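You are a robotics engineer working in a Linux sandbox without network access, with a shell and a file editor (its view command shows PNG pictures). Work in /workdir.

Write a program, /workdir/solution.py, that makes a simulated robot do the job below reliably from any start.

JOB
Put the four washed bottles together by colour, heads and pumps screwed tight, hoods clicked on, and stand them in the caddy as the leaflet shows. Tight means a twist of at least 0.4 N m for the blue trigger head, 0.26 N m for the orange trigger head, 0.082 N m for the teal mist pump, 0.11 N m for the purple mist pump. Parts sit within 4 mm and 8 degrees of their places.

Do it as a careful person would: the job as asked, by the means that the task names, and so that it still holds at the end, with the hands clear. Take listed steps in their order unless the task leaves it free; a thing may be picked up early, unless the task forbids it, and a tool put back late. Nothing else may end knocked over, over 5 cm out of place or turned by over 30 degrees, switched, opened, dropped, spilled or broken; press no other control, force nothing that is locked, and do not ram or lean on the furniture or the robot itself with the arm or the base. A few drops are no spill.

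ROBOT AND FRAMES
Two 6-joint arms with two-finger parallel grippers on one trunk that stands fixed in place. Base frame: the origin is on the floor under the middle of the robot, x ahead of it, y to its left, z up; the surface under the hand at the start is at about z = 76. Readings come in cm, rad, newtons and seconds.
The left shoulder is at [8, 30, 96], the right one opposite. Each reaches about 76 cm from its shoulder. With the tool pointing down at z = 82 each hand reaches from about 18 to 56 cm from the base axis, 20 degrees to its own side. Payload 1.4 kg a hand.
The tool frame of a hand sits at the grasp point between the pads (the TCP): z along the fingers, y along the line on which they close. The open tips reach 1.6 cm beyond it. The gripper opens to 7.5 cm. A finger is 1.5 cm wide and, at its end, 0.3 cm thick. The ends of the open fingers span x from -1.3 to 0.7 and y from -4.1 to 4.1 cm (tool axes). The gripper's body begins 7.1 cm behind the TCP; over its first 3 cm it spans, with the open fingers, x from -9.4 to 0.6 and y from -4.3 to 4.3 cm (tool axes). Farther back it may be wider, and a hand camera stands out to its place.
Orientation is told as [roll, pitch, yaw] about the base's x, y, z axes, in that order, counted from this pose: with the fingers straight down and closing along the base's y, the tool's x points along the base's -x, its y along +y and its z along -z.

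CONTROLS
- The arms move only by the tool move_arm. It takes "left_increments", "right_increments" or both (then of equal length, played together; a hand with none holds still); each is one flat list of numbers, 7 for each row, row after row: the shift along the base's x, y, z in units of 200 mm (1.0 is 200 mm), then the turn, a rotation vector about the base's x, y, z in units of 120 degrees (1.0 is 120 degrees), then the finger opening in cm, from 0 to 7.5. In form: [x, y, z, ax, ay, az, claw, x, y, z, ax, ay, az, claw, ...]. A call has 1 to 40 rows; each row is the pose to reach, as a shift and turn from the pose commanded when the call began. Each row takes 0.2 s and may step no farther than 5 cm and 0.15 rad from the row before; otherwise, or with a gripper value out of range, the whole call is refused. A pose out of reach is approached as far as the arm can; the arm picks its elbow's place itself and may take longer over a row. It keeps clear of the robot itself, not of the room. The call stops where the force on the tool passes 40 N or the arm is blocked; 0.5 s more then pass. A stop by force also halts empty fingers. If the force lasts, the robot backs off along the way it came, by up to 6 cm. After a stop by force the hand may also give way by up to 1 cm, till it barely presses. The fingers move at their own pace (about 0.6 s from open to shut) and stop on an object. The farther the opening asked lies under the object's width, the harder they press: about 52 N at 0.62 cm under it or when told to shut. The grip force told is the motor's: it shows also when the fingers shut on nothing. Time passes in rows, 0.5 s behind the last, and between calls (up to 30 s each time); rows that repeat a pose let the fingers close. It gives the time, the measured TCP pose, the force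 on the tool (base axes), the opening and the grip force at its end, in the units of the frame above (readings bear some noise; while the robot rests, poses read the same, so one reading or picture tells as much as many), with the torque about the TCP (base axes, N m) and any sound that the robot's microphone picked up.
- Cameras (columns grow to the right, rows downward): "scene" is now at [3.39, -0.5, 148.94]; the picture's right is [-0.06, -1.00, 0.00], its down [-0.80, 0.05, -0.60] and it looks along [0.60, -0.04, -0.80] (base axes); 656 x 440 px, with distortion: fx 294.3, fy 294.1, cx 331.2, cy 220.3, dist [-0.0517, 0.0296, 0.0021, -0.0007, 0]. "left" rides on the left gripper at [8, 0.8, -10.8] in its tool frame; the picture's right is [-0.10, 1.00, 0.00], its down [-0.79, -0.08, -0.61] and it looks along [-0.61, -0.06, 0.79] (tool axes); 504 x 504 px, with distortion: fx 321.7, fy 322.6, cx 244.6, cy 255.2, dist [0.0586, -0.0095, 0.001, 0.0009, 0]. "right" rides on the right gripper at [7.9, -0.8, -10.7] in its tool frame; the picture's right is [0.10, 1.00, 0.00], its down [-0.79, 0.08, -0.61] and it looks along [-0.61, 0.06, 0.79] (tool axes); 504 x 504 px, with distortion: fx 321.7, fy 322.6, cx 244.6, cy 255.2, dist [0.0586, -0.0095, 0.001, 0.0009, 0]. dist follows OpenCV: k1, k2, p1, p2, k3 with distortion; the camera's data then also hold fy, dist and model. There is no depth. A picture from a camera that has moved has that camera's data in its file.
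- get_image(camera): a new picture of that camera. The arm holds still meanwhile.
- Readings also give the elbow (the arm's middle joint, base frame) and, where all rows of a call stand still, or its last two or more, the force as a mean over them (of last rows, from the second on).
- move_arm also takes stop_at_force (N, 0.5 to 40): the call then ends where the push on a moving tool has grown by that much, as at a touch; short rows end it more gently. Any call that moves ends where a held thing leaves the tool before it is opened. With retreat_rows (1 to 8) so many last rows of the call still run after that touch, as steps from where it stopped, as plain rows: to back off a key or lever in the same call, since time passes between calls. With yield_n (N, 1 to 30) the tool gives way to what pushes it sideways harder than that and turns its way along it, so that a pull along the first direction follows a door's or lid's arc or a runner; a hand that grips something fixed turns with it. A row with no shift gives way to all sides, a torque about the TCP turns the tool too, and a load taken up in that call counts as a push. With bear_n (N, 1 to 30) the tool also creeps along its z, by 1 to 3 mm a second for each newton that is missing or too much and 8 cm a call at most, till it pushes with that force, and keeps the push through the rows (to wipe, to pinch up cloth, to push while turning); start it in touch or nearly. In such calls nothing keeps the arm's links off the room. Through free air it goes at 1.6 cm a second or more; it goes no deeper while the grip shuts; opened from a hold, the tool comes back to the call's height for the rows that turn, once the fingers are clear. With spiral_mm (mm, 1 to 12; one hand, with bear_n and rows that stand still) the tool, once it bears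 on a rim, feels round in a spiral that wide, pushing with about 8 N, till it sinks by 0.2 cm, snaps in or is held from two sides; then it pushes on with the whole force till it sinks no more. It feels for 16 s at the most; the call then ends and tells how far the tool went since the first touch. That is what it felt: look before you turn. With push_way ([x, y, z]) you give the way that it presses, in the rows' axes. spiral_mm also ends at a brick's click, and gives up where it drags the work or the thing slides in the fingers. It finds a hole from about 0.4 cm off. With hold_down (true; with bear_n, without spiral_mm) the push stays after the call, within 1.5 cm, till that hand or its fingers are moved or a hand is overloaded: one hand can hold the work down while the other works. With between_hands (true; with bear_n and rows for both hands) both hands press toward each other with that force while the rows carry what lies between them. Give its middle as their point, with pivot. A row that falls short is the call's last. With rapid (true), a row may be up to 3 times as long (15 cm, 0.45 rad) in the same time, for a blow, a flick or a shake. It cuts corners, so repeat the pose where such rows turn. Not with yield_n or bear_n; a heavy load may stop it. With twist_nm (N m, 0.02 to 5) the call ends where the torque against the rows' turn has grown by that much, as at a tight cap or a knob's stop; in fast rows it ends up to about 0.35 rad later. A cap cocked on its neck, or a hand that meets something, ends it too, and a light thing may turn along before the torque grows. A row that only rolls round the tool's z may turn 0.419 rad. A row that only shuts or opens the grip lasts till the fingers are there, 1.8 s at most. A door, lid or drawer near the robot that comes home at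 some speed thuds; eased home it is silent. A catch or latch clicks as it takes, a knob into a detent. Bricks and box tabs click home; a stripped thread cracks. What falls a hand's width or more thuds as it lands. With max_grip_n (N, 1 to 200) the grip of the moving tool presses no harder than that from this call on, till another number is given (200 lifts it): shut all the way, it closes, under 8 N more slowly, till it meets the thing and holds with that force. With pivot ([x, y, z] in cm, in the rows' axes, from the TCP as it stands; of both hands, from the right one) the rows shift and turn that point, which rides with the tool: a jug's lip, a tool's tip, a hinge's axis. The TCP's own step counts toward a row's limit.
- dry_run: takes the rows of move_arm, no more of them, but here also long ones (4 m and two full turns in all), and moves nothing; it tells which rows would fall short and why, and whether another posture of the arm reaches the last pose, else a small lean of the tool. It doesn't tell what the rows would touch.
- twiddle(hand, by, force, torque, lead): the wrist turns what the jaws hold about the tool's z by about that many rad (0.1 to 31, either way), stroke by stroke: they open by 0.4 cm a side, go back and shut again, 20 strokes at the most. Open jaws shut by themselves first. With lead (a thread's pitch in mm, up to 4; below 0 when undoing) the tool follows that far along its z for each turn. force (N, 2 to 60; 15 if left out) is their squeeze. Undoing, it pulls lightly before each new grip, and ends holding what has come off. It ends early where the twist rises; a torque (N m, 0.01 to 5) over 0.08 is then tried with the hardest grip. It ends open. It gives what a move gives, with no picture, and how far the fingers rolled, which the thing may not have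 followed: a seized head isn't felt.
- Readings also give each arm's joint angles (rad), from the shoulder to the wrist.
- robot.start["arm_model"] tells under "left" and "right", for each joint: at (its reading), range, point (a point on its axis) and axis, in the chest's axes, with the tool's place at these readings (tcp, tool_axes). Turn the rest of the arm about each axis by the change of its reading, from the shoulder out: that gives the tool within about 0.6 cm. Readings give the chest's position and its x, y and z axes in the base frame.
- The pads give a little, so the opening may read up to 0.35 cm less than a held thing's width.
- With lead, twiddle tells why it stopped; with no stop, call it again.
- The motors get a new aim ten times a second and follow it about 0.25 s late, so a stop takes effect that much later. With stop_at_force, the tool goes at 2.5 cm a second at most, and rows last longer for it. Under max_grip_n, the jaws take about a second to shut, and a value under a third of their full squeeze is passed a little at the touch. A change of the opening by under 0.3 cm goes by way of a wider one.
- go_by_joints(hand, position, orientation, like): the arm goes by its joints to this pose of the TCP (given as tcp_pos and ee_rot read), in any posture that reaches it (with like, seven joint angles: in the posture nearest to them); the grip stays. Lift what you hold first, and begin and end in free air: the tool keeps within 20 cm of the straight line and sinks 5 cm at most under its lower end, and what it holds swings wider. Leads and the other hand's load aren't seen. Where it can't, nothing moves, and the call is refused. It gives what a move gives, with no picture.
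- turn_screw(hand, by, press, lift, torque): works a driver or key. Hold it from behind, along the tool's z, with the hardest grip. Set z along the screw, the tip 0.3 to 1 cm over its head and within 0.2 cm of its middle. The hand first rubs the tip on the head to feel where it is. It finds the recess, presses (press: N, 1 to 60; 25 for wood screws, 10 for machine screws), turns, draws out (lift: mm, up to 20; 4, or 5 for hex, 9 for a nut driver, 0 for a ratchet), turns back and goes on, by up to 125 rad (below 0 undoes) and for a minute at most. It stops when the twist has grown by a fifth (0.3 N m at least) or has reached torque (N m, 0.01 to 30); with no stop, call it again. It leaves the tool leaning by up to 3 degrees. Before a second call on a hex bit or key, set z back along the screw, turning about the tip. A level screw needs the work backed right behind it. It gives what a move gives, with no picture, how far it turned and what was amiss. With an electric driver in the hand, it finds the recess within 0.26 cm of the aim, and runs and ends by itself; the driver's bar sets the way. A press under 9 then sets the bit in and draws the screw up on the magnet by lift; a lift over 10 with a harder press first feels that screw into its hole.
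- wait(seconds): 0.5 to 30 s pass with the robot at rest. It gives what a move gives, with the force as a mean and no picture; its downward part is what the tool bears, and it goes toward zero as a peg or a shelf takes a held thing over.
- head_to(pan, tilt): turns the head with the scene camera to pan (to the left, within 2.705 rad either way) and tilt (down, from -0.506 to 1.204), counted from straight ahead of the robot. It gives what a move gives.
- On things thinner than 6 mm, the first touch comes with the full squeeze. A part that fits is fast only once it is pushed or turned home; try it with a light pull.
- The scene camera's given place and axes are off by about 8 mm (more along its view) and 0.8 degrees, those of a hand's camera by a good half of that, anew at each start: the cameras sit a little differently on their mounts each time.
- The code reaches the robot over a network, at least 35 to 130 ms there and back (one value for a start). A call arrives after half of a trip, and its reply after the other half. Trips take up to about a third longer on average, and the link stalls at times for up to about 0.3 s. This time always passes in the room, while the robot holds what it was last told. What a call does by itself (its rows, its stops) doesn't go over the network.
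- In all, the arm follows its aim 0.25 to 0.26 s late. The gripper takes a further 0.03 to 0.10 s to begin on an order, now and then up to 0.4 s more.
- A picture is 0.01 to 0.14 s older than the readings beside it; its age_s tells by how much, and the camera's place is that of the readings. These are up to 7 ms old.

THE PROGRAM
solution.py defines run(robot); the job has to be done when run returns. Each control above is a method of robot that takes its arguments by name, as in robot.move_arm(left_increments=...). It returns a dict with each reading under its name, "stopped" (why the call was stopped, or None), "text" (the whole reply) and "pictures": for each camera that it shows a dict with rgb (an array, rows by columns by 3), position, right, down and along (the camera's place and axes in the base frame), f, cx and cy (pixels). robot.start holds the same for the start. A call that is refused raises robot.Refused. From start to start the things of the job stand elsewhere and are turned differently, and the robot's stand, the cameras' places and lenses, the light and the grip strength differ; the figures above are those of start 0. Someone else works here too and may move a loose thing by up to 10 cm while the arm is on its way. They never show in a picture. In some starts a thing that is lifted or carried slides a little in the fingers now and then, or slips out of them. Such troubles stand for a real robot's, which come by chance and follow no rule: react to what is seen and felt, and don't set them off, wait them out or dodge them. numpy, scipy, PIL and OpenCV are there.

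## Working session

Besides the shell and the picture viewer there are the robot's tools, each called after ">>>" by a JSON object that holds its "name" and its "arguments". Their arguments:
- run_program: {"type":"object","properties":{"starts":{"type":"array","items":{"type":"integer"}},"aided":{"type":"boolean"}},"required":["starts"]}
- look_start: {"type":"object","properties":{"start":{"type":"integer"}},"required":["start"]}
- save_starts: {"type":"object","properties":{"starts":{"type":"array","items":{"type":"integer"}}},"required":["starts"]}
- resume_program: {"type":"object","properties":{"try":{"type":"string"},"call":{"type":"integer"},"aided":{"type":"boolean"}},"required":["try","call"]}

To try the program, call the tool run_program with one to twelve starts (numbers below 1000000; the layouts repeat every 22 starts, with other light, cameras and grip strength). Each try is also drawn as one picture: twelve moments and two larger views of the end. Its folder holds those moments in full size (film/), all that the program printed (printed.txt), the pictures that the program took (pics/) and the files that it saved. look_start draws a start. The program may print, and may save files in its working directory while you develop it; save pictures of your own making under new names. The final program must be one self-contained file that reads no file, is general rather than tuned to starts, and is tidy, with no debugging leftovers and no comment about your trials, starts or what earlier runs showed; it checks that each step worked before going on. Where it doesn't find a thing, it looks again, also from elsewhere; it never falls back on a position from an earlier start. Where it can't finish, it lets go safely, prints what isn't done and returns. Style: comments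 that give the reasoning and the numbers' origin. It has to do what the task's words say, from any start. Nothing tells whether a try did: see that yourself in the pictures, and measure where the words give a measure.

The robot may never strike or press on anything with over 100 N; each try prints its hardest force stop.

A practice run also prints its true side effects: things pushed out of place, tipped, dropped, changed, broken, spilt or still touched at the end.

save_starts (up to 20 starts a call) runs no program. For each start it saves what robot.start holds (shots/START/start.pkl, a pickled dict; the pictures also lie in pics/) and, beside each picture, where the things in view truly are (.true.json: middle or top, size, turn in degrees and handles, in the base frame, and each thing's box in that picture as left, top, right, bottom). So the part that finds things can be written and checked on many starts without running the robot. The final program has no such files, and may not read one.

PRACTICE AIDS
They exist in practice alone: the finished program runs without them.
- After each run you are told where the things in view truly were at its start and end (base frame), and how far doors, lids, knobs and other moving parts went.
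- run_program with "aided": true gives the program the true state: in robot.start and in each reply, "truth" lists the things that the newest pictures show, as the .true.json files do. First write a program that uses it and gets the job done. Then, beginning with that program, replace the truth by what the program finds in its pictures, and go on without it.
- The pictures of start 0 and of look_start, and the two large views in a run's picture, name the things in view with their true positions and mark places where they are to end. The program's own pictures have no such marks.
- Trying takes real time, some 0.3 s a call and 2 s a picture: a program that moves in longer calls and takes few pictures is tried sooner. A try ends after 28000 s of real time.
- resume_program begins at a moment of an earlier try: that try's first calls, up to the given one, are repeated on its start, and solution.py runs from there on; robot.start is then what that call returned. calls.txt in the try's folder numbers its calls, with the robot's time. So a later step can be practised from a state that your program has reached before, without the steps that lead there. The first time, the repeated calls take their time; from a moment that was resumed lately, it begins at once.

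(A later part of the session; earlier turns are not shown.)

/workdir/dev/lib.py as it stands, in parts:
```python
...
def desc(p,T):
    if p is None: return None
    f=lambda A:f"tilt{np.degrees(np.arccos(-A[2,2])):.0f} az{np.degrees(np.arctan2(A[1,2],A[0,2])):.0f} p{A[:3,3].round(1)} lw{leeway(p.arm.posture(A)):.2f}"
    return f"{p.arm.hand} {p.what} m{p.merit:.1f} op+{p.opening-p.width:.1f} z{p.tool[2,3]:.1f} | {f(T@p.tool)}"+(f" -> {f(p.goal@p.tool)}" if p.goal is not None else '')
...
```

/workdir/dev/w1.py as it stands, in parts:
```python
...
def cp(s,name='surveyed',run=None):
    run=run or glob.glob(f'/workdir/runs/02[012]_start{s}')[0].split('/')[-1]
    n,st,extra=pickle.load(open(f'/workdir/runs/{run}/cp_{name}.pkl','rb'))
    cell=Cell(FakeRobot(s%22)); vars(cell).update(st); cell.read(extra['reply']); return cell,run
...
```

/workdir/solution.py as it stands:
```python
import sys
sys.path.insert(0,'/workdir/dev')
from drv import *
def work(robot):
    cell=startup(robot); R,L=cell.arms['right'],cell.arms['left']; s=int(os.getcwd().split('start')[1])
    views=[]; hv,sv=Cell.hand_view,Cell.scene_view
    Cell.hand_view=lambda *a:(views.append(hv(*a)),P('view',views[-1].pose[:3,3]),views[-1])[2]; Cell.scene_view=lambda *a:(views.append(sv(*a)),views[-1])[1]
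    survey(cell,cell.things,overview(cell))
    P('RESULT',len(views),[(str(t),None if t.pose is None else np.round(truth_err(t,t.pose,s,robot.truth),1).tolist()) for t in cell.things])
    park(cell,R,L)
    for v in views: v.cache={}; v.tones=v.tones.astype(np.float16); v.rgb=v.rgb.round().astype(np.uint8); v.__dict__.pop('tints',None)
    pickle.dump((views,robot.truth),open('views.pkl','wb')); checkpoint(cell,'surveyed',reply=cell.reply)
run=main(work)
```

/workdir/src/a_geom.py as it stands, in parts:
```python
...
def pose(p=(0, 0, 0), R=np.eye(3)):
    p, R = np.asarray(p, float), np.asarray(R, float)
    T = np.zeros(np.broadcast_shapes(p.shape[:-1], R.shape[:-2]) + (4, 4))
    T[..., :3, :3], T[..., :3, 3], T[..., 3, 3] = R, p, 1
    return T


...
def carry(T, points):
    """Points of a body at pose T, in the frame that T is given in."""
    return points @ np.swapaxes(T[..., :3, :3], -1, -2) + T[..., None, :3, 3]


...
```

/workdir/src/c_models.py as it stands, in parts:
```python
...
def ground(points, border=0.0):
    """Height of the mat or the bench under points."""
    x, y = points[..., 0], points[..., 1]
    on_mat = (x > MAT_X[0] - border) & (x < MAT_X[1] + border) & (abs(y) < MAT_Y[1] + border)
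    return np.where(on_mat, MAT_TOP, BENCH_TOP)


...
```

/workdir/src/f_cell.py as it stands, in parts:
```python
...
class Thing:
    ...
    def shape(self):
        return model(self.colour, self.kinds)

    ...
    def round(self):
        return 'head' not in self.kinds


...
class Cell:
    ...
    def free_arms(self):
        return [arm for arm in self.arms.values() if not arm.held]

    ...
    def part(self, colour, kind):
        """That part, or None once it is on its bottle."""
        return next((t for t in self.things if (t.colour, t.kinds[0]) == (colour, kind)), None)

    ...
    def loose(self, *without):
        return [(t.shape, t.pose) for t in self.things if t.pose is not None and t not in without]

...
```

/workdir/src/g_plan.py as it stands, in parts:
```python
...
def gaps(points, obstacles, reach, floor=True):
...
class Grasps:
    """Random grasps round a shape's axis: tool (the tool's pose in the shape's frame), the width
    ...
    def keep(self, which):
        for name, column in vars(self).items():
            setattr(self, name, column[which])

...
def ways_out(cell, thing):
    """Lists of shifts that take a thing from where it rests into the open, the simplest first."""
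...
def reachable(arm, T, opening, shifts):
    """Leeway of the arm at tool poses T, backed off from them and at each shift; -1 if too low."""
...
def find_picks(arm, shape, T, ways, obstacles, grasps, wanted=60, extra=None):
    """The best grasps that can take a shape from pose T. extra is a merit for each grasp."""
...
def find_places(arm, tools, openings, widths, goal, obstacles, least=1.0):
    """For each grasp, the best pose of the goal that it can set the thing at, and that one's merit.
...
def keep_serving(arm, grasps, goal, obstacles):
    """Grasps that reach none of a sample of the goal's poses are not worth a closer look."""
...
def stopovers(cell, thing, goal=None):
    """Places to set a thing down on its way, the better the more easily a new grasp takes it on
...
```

```bash
cd /workdir/dev; cat > w6.py <<'E'
from w2 import *
for a in sys.argv[1:]:
    s,c,k=a.split(','); cell,run=cp(int(s))
    th=cell.part(c,k); print(a,th.pose[:3,2:].T.round(1).tolist())
    ways, obstacles = ways_out(cell, th), FIXTURES + cell.loose(th)
    print('ways',[np.round(w,1).tolist() for w in ways][:2])
    skin=carry(th.pose,th.shape.skin(.4)); print('low',(skin[:,2]-ground(skin)).min(), gaps(skin,obstacles,3,False).min())
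    goal=stopovers(cell,th); print('stop',len(goal.poses))
    for arm in cell.free_arms():
        g=Grasps(th.shape,40000); n0=len(g.tool)
        g.keep(reachable(arm, th.pose @ g.tool, g.opening, []) > 0.06); n1=len(g.tool)
        if not n1: print(arm.hand,n0,0); continue
        p0=find_picks(arm,th.shape,th.pose,ways,obstacles,g)
        keep_serving(arm,g,goal,obstacles); n2=len(g.tool)
        p=find_picks(arm,th.shape,th.pose,ways,obstacles,g) if n2 else []
        print(arm.hand,n0,n1,len(p0),n2,len(p), desc(p[0],th.pose) if p else '')
        if p:
            pl,m=find_places(arm, *(np.array([getattr(x, name) for x in p]) for name in ('tool', 'opening', 'width')), goal, obstacles); print((m>-99).sum())
E
time python w6.py 4,teal,hood 9,purple,hood 5,orange,body 14,purple,body 12,orange,body 18,blue,body
```

```text
4,teal,hood [[1.0, -0.1, 0.0], [-20.4, -12.3, 77.2]]
ways [[[0.0, 0.0, 3.0]]]
low 0.12025440365989937 3.0
stop 250
left 39656 17 5 0 0 
right 39650 65 42 3 0 
9,purple,hood [[1.0, -0.1, 0.1], [-20.4, -25.9, 77.1]]
ways [[[0.0, 0.0, 3.0]]]
low 0.054850917463440396 3.0
stop 250
left 39684 0
right 39662 49 21 1 0 
5,orange,body [[0.9, -0.3, -0.2], [18.6, 23.5, 79.7]]
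ways [[[0.0, 0.0, 3.0]]]
low -0.006460188779598752 3.0
stop 192
left 39634 97 76 0 0 
right 39638 0
14,purple,body [[1.0, -0.1, -0.0], [14.1, 27.0, 78.0]]
ways [[[0.0, 0.0, 3.0]]]
low 0.24674560060616102 3.0
stop 250
left 39619 45 26 0 0 
right 39583 0
12,orange,body [[0.0, 1.0, -0.2], [0.7, 41.5, 79.8]]
ways [[[0.0, 0.0, 3.0]]]
low 0.017297149131934475 3.0
stop 250
left 39652 689 78 0 0 
right 39627 0
18,blue,body [[0.2, 1.0, 0.0], [-6.4, 43.2, 79.0]]
ways [[[0.0, 0.0, 3.0]]]
low 0.21892550342847983 3.0
stop 137
left 39623 1983 101 429 0 
right 39650 0
real	0m3.249s
user	0m2.953s
sys	0m0.292s
```

```bash
cd /workdir; wc runs/01[3-7]_start15/solution.py; cat runs/014_start15/solution.py; echo ------; cat runs/017_start15/solution.py
```

```text
   24    72  1630 runs/013_start15/solution.py
   21    55  1079 runs/014_start15/solution.py
   26    83  1385 runs/015_start15/solution.py
   46   144  3360 runs/016_start15/solution.py
   48   148  2987 runs/017_start15/solution.py
  165   502 10441 total
import sys
sys.path.insert(0,'/workdir/dev')
from drv import *
def turn(cell,a,by,speed=1,**k):
    th=a.held; n=int(abs(by)/.05)+2
    Ts=th.pose@spin(2,-np.linspace(0,by,n)[1:])@inv(a.grip)
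    return cell.follow(a,a.posture(Ts),speed,**k)
def work(robot):
    cell,ex=restore(robot,'013_start15','pump'); R,L=cell.arms['right'],cell.arms['left']
    b,pu,ho=(getthing(cell,'teal',k) for k in('body','pump','hood')); a=R
    def st(): tru(cell,('teal','body'),('teal','pump'))
    P('roll',a.q[5]); turn(cell,a,1.9-a.q[5],bear_n=8); st(); P('z',pu.pose[2,3]-b.pose[2,3])
    T=a.pose; cell.line(a,shifted(T,UP)); st(); turn(cell,a,-3.7); st()
    cell.line(a,pose(T[:3,3]+.3*UP,a.pose[:3,:3])); touch_down(cell,a,4); st()
    turn(cell,a,3.0,bear_n=8); st(); P('z',pu.pose[2,3]-b.pose[2,3])
    T=a.pose; cell.line(a,shifted(T,UP)); turn(cell,a,-3.0)
    cell.line(a,pose(T[:3,3]+.3*UP,a.pose[:3,:3])); touch_down(cell,a,4); st()
    checkpoint(cell,'near',reply=cell.reply)
    for f in (8,8,8,8,8,15,15,22,22,30,30):
        turn(cell,a,.33,.6,bear_n=f); st()
run=main(work)
------
import sys
sys.path.insert(0,'/workdir/dev')
from drv import *
def both(cell,a,c,tag=''):
    s=''; ax=a.held.pose[:3,2]
    for x in cell.arms.values(): s+=f" {x.hand[0]}: Tax {x.torque@ax:.2f} F{x.force} q5 {x.q[5]/DEG:.1f}"
    tr=cell.robot.truth; y1,y2=tr[NAMES['body'](c)]['yaw'],tr[NAMES[CLOSURE[c]](c)]['yaw']; s+=f" yaws {y1} {y2} rel {(y1-y2)%360}"
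    P('  B',tag,s)
def setdown(cell,a,goal,drop,opening):
    T=bring(cell,a,goal,drop); cell.settle(a,shifted(T,(drop-.4)*UP)); creep(cell,a,shifted(T,.5*UP)); touch_down(cell,a,3); th=a.held; P('down',th.pose[:3,3],th.pose[:3,2])
    let_go(cell,a,opening); see_resting(cell,a,th,cell.hand_view(a))
def work(robot):
    cell,ex=restore(robot,'016_start15','headloose'); R,L=cell.arms['right'],cell.arms['left']
    b,he=(getthing(cell,'blue',k) for k in('body','head')); a=R
    def st(): tru(cell,('blue','body'),('blue','head'))
    see_resting(cell,a,b,cell.hand_view(a))
    p=find_picks(a,he.shape,he.pose,[[2*UP]],FIXTURES+cell.loose(he),Grasps(he.shape,3000,['shroud'],(0,0)))[0]; P(desc(p,he.pose))
    reach_for(cell,he,p); grasp(cell,he,p); see_held(cell,a,cell.hand_view(a)); st()
    turn(cell,a,-1.85-a.q[5]); st(); touch_down(cell,a,5); P('z',he.pose[2,3])
    turn(cell,a,1.85-a.q[5],bear_n=6); st(); P('z',he.pose[2,3])
    cell.line(a,shifted(a.pose,3*UP)); v=cell.hand_view(a); st()
    see_resting(cell,a,b,v)
    b.pose=he.pose@pose([0,0,-10.6]); refit(cell,b,[v],spread(.2,1.5))
    b.kinds+=('head',); cell.things.remove(he); a.held=b; a.grip=a.grip@pose([0,0,-SEAT['head']]); a.locate()
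    T,tool,width=find_meeting(cell,a)
    travel(cell,a,a.posture(T@inv(a.grip)))
    cell.jaws(L,min(7.5,width+3)); travel(cell,L,L.posture(backed(b.pose@tool,6)))
    v=cell.hand_view(L)
    refit(cell,b,[v],spread(.4,1.5)+L.doubt(L.q,b.middle),3); G=b.pose@tool
    cell.line(L,backed(G,2)); cell.line(L,G); cell.settle(L,G); cell.jaws(L,0,35); a.locate()
    for c in ('scene','right','left'): cell.picture(c)
    both(cell,a,'blue'); checkpoint(cell,'met',reply=cell.reply)
    for s in range(4):
        q=a.q[5]
        for k in range(8):
            stop=turn(cell,a,.3,.7,twist_nm=.25); both(cell,a,'blue')
            if stop: break
        if stop: break
        cell.jaws(L,7.5); turn(cell,a,q-a.q[5]); cell.jaws(L,0,35)
    for k in range(8): turn(cell,a,.04); both(cell,a,'blue')
    cell.jaws(L,7.5); cell.line(L,backed(L.pose,7)); refit(cell,b,[cell.hand_view(L)],spread(.4,1.5)); a.locate(); park(cell,L)
    g=Goal(turned(pose([-9,-8,MAT_TOP])),2); pl,m=find_places(a,inv(a.grip)[None],np.array([4.]),np.array([2.3]),g,surroundings(cell,a))
    setdown(cell,a,g.poses[pl[0]],2,4.); st()
    checkpoint(cell,'tight',reply=cell.reply)
    p=find_transfer(cell,b,Goal(pose([0,10.2,CADDY_FLOOR])@spin(2,np.pi/2),4.1)); P('PLAN',desc(p,b.pose))
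    if p.arm is L: park(cell,R)
    take(cell,b,p); a=p.arm; setdown(cell,a,p.goal,4.1,p.opening); park(cell,L,R); cell.picture('scene'); st()
run=main(work)
```

```bash
cd /workdir; cat runs/013_start15/solution.py | tail -20; echo -----; cat runs/015_start15/solution.py | tail -22; echo ------; cat runs/016_start15/solution.py | tail -38; grep -v "^ #" runs/017_start15/log.txt | cut -c1-200 | head -70
```

```text
    p=find_transfer(cell,thing,goal,**k); P('PLAN',thing,desc(p,thing.pose)); take(cell,thing,p); return p
def work(robot):
    cell=startup(robot); from_truth(cell); R,L=cell.arms['right'],cell.arms['left']
    for a,y in ((R,-25),(L,25)):
        travel(cell,a,inverse(a.hand,pose([33,y,103])@spin(2,-.4*SIDE[a.hand])@spin(1,-.7)@TOOL_DOWN)); cell.hand_view(a); park(cell,a)
    b,pu,ho=(getthing(cell,'teal',k) for k in('body','pump','hood'))
    st=pose([-9,-8,MAT_TOP])
    p=transfer(cell,b,Goal(turned(st),3)); a=p.arm
    T=bring(cell,a,p.goal,3); creep(cell,a,shifted(T,.5*UP)); cell.settle(a,shifted(T,.5*UP)); P('before touch',b.pose[:3,3]); touch_down(cell,a,3); P('after touch',b.pose[:3,3],b.pose[:3,2])
    let_go(cell,a,p.opening); see_resting(cell,a,b,cell.hand_view(a)); tru(cell,('teal','body'))
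    if a is L: park(cell,L)
    checkpoint(cell,'body',reply=cell.reply)
    G=lib.Grasps; lib.Grasps=lambda s,n,h:G(s,n,h,(0,0))
    p=transfer(cell,pu,Goal(turned(b.pose@pose([0,0,8.1])),8.4)); lib.Grasps=G; a=p.arm
    T=bring(cell,a,inv(b.pose)@p.goal,8.4,b)
    creep(cell,a,shifted(T,5*UP)); cell.settle(a,shifted(T,5*UP)); creep(cell,a,shifted(T,1.4*UP));
    v=cell.hand_view(a); see_held(cell,a,v); cell.settle(a,shifted(T,1.4*UP)); tru(cell,('teal','body'),('teal','pump'))
    creep(cell,a,shifted(T,.3*UP)); touch_down(cell,a,4); P('pump z',pu.pose[:3,3]-b.pose[:3,3],'roll',a.q[5]); cell.hand_view(a); tru(cell,('teal','body'),('teal','pump'))
    checkpoint(cell,'pump',reply=cell.reply)
run=main(work)
-----
    s=''
    for a in cell.arms.values():
        ax=cell.arms['right'].held.pose[:3,2]; s+=f" {a.hand[0]}: Tax {a.torque@ax:.2f} F{a.force} q5 {a.q[5]/DEG:.1f}"
    tr=cell.robot.truth; s+=f" yaws {tr['teal mister body']['yaw']} {tr['teal mist pump']['yaw']} rel {(tr['teal mister body']['yaw']-tr['teal mist pump']['yaw'])%360}"
    P('  B',tag,s)
def work(robot):
    cell,ex=restore(robot,'014_start15','near'); R,L=cell.arms['right'],cell.arms['left']
    b,pu,ho=(getthing(cell,'teal',k) for k in('body','pump','hood')); a=R
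    b.kinds+=('pump',); cell.things.remove(pu); a.held=b; a.grip=a.grip@pose([0,0,-7.85]); a.locate()
    cell.line(a,shifted(a.pose,3*UP)); see_held(cell,a,cell.hand_view(a))
    T,tool,width=find_meeting(cell,a)
    travel(cell,a,a.posture(T@inv(a.grip)))
    cell.jaws(L,min(7.5,width+3)); travel(cell,L,L.posture(backed(b.pose@tool,6)))
    v=cell.hand_view(L); seen=b.pose.copy()
    refit(cell,b,[v],spread(.4,1.5)+L.doubt(L.q,b.middle),3); G=b.pose@tool
    cell.line(L,backed(G,2)); cell.line(L,G); cell.settle(L,G); cell.jaws(L,0); a.locate()
    for c in ('scene','right','left'): cell.picture(c)
    both(cell); checkpoint(cell,'met',reply=cell.reply)
    for k in range(26):
        turn(cell,a,.09,.5); both(cell)
    cell.picture('right')
run=main(work)
------
def transfer(cell,thing,goal,**k):
    p=find_transfer(cell,thing,goal,**k); P('PLAN',thing,desc(p,thing.pose)); take(cell,thing,p); return p
def setdown(cell,a,goal,drop,opening):
    T=bring(cell,a,goal,drop); cell.settle(a,shifted(T,(drop-.4)*UP)); creep(cell,a,shifted(T,.5*UP)); touch_down(cell,a,3); th=a.held; P('down',th.pose[:3,3],th.pose[:3,2])
    let_go(cell,a,opening); see_resting(cell,a,th,cell.hand_view(a))
def work(robot):
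    cell,ex=restore(robot,'015_start15','met'); R,L=cell.arms['right'],cell.arms['left']
    b,ho=(getthing(cell,'teal',k) for k in('body','hood')); a=R
    cell.jaws(L,0,25)
    P(turn(cell,a,2.3,.7,twist_nm=.2)); both(cell,a,'teal')
    for k in range(4): turn(cell,a,.04); both(cell,a,'teal')
    cell.jaws(L,6.8); cell.line(L,backed(L.pose,7)); park(cell,L)
    g=Goal(turned(pose([-9,-8,MAT_TOP])),3); pl,m=find_places(a,inv(a.grip)[None],np.array([4.]),np.array([2.3]),g,surroundings(cell,a))
    setdown(cell,a,g.poses[pl[0]],3,4.); tru(cell,('teal','body'),('teal','pump'))
    checkpoint(cell,'tight',reply=cell.reply)
    p=transfer(cell,ho,Goal(turned(b.pose@pose([0,0,HOOD_SEAT])),2.8),lean=(0,0)); a=p.arm
    T=bring(cell,a,inv(b.pose)@p.goal,2.8,b); creep(cell,a,shifted(T,1.*UP)); cell.settle(a,shifted(T,1.*UP))
    for f in (3,6,10,15,20,25):
        touch_down(cell,a,f); P('hood z',ho.pose[:3,3]-b.pose[:3,3]); tru(cell,('teal','hood'))
    let_go(cell,a,p.opening); b.kinds+=('hood',); cell.things.remove(ho); see_resting(cell,a,b,cell.hand_view(a)); tru(cell,('teal','body'),('teal','pump'),('teal','hood'))
    checkpoint(cell,'hood',reply=cell.reply)
    p=find_transfer(cell,b,Goal(turned(pose([0,2.8,77.1])),4.1)); P('PLAN',desc(p,b.pose))
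    if p.arm is L: park(cell,R)
    take(cell,b,p); a=p.arm; setdown(cell,a,p.goal,4.1,p.opening); tru(cell,('teal','body'),('teal','pump'),('teal','hood'))
    park(cell,L,R); checkpoint(cell,'teal',reply=cell.reply)
    b,he=(getthing(cell,'blue',k) for k in('body','head'))
    p=transfer(cell,b,Goal(turned(pose([-10,-8,MAT_TOP])),3)); a=p.arm; setdown(cell,a,p.goal,3,p.opening); tru(cell,('blue','body'))
    if a is L: park(cell,L)
    checkpoint(cell,'bluebody',reply=cell.reply)
    p=transfer(cell,he,Goal(turned(b.pose@pose([0,0,10.7])),11)); a=p.arm
    T=bring(cell,a,inv(b.pose)@p.goal,11,b); P('est',he.pose[:3,2:].T); tru(cell,('blue','body'),('blue','head'))
    creep(cell,a,shifted(T,7*UP)); cell.settle(a,shifted(T,7*UP)); creep(cell,a,shifted(T,1.6*UP));
    v=cell.hand_view(a); see_held(cell,a,v); cell.settle(a,shifted(T,1.6*UP)); tru(cell,('blue','body'),('blue','head'))
    creep(cell,a,shifted(T,.5*UP)); touch_down(cell,a,4); P('head z',he.pose[:3,3]-b.pose[:3,3],'roll',a.q[5]); tru(cell,('blue','body'),('blue','head'))
    checkpoint(cell,'head',reply=cell.reply)
    let_go(cell,a,p.opening); see_resting(cell,a,he,cell.hand_view(a)); tru(cell,('blue','body'),('blue','head'))
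    checkpoint(cell,'headloose',reply=cell.reply)
run=main(work)
  fit1 blue body n62 sup0.87 d[-0.02  0.14  0.08] r[-0.3  0.4 -0. ] -> [-9.59 -8.06 76.61] ax[-0.    0.02  1.  ]
right shroud m6.1 op+2.2 z4.0 | tilt0 az-117 p[-9.4 -7.8 91.6] lw0.38
  fit2 blue head n275 sup0.88 d[-0.16 -0.09  0.09] r[ 0.2  0.1 -2. ] -> [-9.6  -7.95 87.64] ax[0. 0. 1.]
  fit3 blue head n226 sup0.86 d[-0.12 -0.1   0.06] r[-0.5  0.2  0.1] -> [-9.65 -7.88 87.68] ax[0.   0.01 1.  ]
   TRUE blue body [-9.6 -7.9 82.5] yaw -47.0 tilt 0 [76.6, 88.4]
   TRUE blue head [-10.1  -8.3  85.6] yaw 43.0 tilt 0 [78.4, 92.9]
   TRUE blue body [-9.7 -7.9 82.5] yaw 33.0 tilt 0 [76.7, 88.4]
   TRUE blue head [-9.3 -8.4 85.7] yaw 122.0 tilt 0 [78.5, 92.9]
z 87.56341739759935
   TRUE blue body [-9.7 -7.  82.5] yaw -42.0 tilt 1 [76.6, 88.4]
   TRUE blue head [-9.7 -6.5 85.5] yaw -84.0 tilt 1 [78.2, 92.8]
z 87.47682513051669
   TRUE blue body [-9.  -8.7 84.7] yaw -43.0 tilt 3 [78.7, 90.8]
   TRUE blue head [-9.1 -8.  87.7] yaw -85.0 tilt 3 [80.3, 95.1]
  fit4 blue body n60 sup0.60 d[ 0.31 -1.38  0.02] r[-0.1 -1.4  0. ] -> [-9.13 -9.44 76.63] ax[-0.03  0.02  1.  ]
  fit5 blue body n73 sup1.00 d[0.01 0.01 0.09] r[-1.1 -0.3  0. ] -> [-9.09 -8.88 79.31] ax[-0.    0.05  1.  ]
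   2.0 [[ -0.18  -0.41   0.89]
 [-13.47  31.45  83.68]]
  fit6 blue bottle n249 sup0.73 d[-0.24 -0.24 -0.39] r[-0.6  0.8 -1.5] -> [-13.84  30.96  83.26] ax[-0.17 -0.4   0.9 ]
  B   l: Tax 0.07 F[-1.8 -0.2  0.7] q5 78.3 r: Tax -0.01 F[ 0.4  0.2 -0.1] q5 -63.8 yaws 169.0 130.0 rel 39.0
CHECKPOINT met call 245
  B   l: Tax -0.02 F[-0.7 -0.7  0.2] q5 78.0 r: Tax 0.08 F[-1.7 -1.6 -1. ] q5 -48.1 yaws 169.0 115.0 rel 54.0
  B   l: Tax -0.05 F[-1.1 -0.3 -0.2] q5 77.9 r: Tax 0.05 F[-0.7 -1.6 -2.7] q5 -32.3 yaws 169.0 97.0 rel 72.0
  B   l: Tax -0.06 F[0.5 0.8 0.9] q5 77.7 r: Tax 0.05 F[-2.2 -4.3 -2.5] q5 -16.6 yaws 169.0 78.0 rel 91.0
  B   l: Tax -0.05 F[-0.4  1.7  0.9] q5 77.5 r: Tax 0.12 F[ 0.  -0.5 -2.2] q5 -0.9 yaws 169.0 59.0 rel 110.0
  B   l: Tax -0.09 F[-0.5  1.2  0.5] q5 77.6 r: Tax 0.07 F[2.1 3.  2. ] q5 14.3 yaws 169.0 41.0 rel 128.0
  B   l: Tax -0.05 F[-0.8  1.   0.2] q5 77.4 r: Tax 0.08 F[1.  1.5 1.8] q5 30.4 yaws 169.0 23.0 rel 146.0
  B   l: Tax -0.08 F[0.7 0.6 0.9] q5 77.3 r: Tax 0.14 F[-4.  -5.7 -3.3] q5 46.4 yaws 169.0 6.0 rel 163.0
  B   l: Tax -0.02 F[-0.6 -0.1  0. ] q5 77.4 r: Tax 0.06 F[1.8 2.6 0.7] q5 63.0 yaws 169.0 -10.0 rel 179.0
  B   l: Tax -0.05 F[2.  1.  0.9] q5 77.7 r: Tax 0.07 F[-2.3 -3.9 -2.2] q5 -38.4 yaws -61.0 104.0 rel 195.0
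  B   l: Tax -0.11 F[ 1.3  1.1 -0.7] q5 77.6 r: Tax 0.10 F[-2.3 -3.9 -2.7] q5 -22.7 yaws -61.0 86.0 rel 213.0
  B   l: Tax -0.07 F[1.6 1.  0.5] q5 77.3 r: Tax 0.06 F[ 0.1 -1.6  0.3] q5 -6.6 yaws -61.0 67.0 rel 232.0
  B   l: Tax -0.09 F[ 1.   1.3 -0.4] q5 77.3 r: Tax 0.09 F[2.8 4.8 3.4] q5 8.7 yaws -61.0 49.0 rel 250.0
  B   l: Tax -0.08 F[ 0.7  0.9 -1.2] q5 77.2 r: Tax 0.08 F[1.9 2.7 0.3] q5 24.8 yaws -62.0 30.0 rel 268.0
  B   l: Tax -0.08 F[ 1.1  1.2 -0.3] q5 77.1 r: Tax 0.09 F[2.2 2.9 0.8] q5 40.7 yaws -62.0 13.0 rel 285.0
  B   l: Tax -0.09 F[ 1.4  1.  -0.3] q5 77.1 r: Tax 0.12 F[-2.3 -3.2 -2.4] q5 56.9 yaws -62.0 -4.0 rel 302.0
  B   l: Tax -0.02 F[0.6 0.8 0.1] q5 77.2 r: Tax 0.11 F[3.3 2.8 1. ] q5 73.4 yaws -62.0 -20.0 rel 318.0
  B   l: Tax -0.08 F[-0.3  0.9  0.1] q5 78.2 r: Tax 0.10 F[-1.4 -3.1 -2.9] q5 -28.7 yaws 61.0 93.0 rel 328.0
  B   l: Tax -0.07 F[-0.9  1.7  0.2] q5 78.1 r: Tax 0.07 F[-2.5 -3.6 -2. ] q5 -12.8 yaws 61.0 75.0 rel 346.0
  B   l: Tax -0.04 F[ 0.9 -0.9  0.2] q5 78.0 r: Tax 0.11 F[-1.9 -5.3 -2.9] q5 2.9 yaws 61.0 56.0 rel 5.0
  B   l: Tax -0.08 F[0.2 0.6 0.9] q5 77.9 r: Tax 0.07 F[-0.2 -0.2 -0.9] q5 18.1 yaws 61.0 38.0 rel 23.0
  B   l: Tax -0.06 F[-0.6 -0.2 -0.2] q5 77.9 r: Tax 0.10 F[2.2 2.4 1.2] q5 34.1 yaws 61.0 20.0 rel 41.0
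  B   l: Tax -0.06 F[-0.8  1.8 -0.4] q5 77.9 r: Tax 0.10 F[3.4 3.9 1.9] q5 50.3 yaws 61.0 3.0 rel 58.0
  B   l: Tax -0.32 F[ 0.1  0.1 -0.1] q5 77.7 r: Tax 0.37 F[ 1.5  3.  -1.4] q5 65.3 yaws 61.0 -12.0 rel 73.0
  B   l: Tax 0.09 F[-0.1 -0.7 -0.1] q5 77.5 r: Tax -0.08 F[0.  2.1 0.5] q5 75.5 yaws 60.0 -21.0 rel 81.0
  B   l: Tax -0.24 F[ 0.4 -1.2  0.7] q5 77.5 r: Tax 0.28 F[2.4 4.5 1. ] q5 75.8 yaws 60.0 -21.0 rel 81.0
  B   l: Tax -0.46 F[ 0.1 -0.6  0. ] q5 77.3 r: Tax 0.51 F[-0.4  1.1 -0.6] q5 76.2 yaws 60.0 -22.0 rel 82.0
  B   l: Tax -0.57 F[-0.1 -0.3  0.4] q5 77.3 r: Tax 0.63 F[1.6 2.  0.7] q5 77.6 yaws 60.0 -23.0 rel 83.0
  B   l: Tax -0.62 F[-0.2 -1.4  0.8] q5 77.2 r: Tax 0.69 F[-1.6 -2.2 -2.2] q5 79.8 yaws 60.0 -25.0 rel 85.0
  B   l: Tax -0.62 F[ 0.7  0.2 -0.2] q5 77.1 r: Tax 0.70 F[1.  2.3 0.4] q5 81.8 yaws 60.0 -26.0 rel 86.0
  B   l: Tax -0.65 F[ 0.3 -0.7 -1. ] q5 77.2 r: Tax 0.71 F[ 0.   4.  -0.1] q5 83.9 yaws 60.0 -28.0 rel 88.0
  B   l: Tax -0.69 F[ 0.3 -0.4  0.4] q5 77.3 r: Tax 0.70 F[-3.1 -0.1 -1.5] q5 86.1 yaws 60.0 -30.0 rel 90.0
  B   l: Tax -0.96 F[ 1.1 -1.   0.9] q5 77.1 r: Tax 1.02 F[-3.2 -2.6 -2.8] q5 86.8 yaws 59.0 -30.0 rel 89.0
  fit7 blue bottle n357 sup0.85 d[-0.16 -0.06 -0.37] r[ 1.1 -0.4  0.9] -> [-13.76  30.74  82.17] ax[-0.18 -0.36  0.92]
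  fit8 blue bottle n294 sup0.94 d[0.06 0.03 0.03] r[ 0.5 -0.5  1.8] -> [-8.64 -8.11 78.87] ax[-0.02 -0.    1.  ]
down [-8.94 -7.99 76.83] [-0. -0.  1.]
  fit9 blue bottle n275 sup0.97 d[-0.01 -0.03  0.06] r[-0.   0.1 -0.5] -> [-8.95 -8.03 76.89] ax[-0. -0.  1.]
   TRUE blue body [-8.9 -8.1 82.4] yaw 0.0 tilt 0 [76.6, 88.3]
   TRUE blue head [-8.9 -7.5 85. ] yaw -90.0 tilt 0 [77.8, 92.2]
CHECKPOINT tight call 299
PLAN left shroud m11.2 op+2.2 z14.1 | tilt50 az-90 p[-9.  -8.6 91. ] lw0.39 -> tilt50 az-90 p[-0.   9.6 91.5] lw0.62
  fit10 blue bottle n329 sup0.90 d[ 0.05 -0.03 -0.17] r[-0.1  0.1 -0.3] -> [-8.92 -8.06 76.72] ax[ 0. -0.  1.]
  fit11 blue bottle n485 sup0.82 d[-0.09 -0.14 -0.04] r[-0.4  0.7 -0.3] -> [-9.   -8.11 79.66] ax[0.01 0.   1.  ]
  fit12 blue bottle n486 sup0.83 d[ 0.01  0.   -0.01] r[ 0.1 -0.1 -0. ] -> [-0.07 10.43 81.41] ax[ 0.   -0.01  1.  ]
down [-0.08 10.02 77.47] [0.   0.01 1.  ]
  fit13 blue bottle n376 sup0.88 d[-0.05  0.05  0.08] r[ 0.4 -0.3 -0.4] -> [-0.1  10.12 77.55] ax[-0. -0.  1.]
   TRUE blue body [-0.1 10.  83.2] yaw 1.0 tilt 0 [77.4, 89.1]
   TRUE blue head [-0.1 10.7 85.8] yaw -90.0 tilt 0 [78.6, 93.0]
cpu 7.278089272
```

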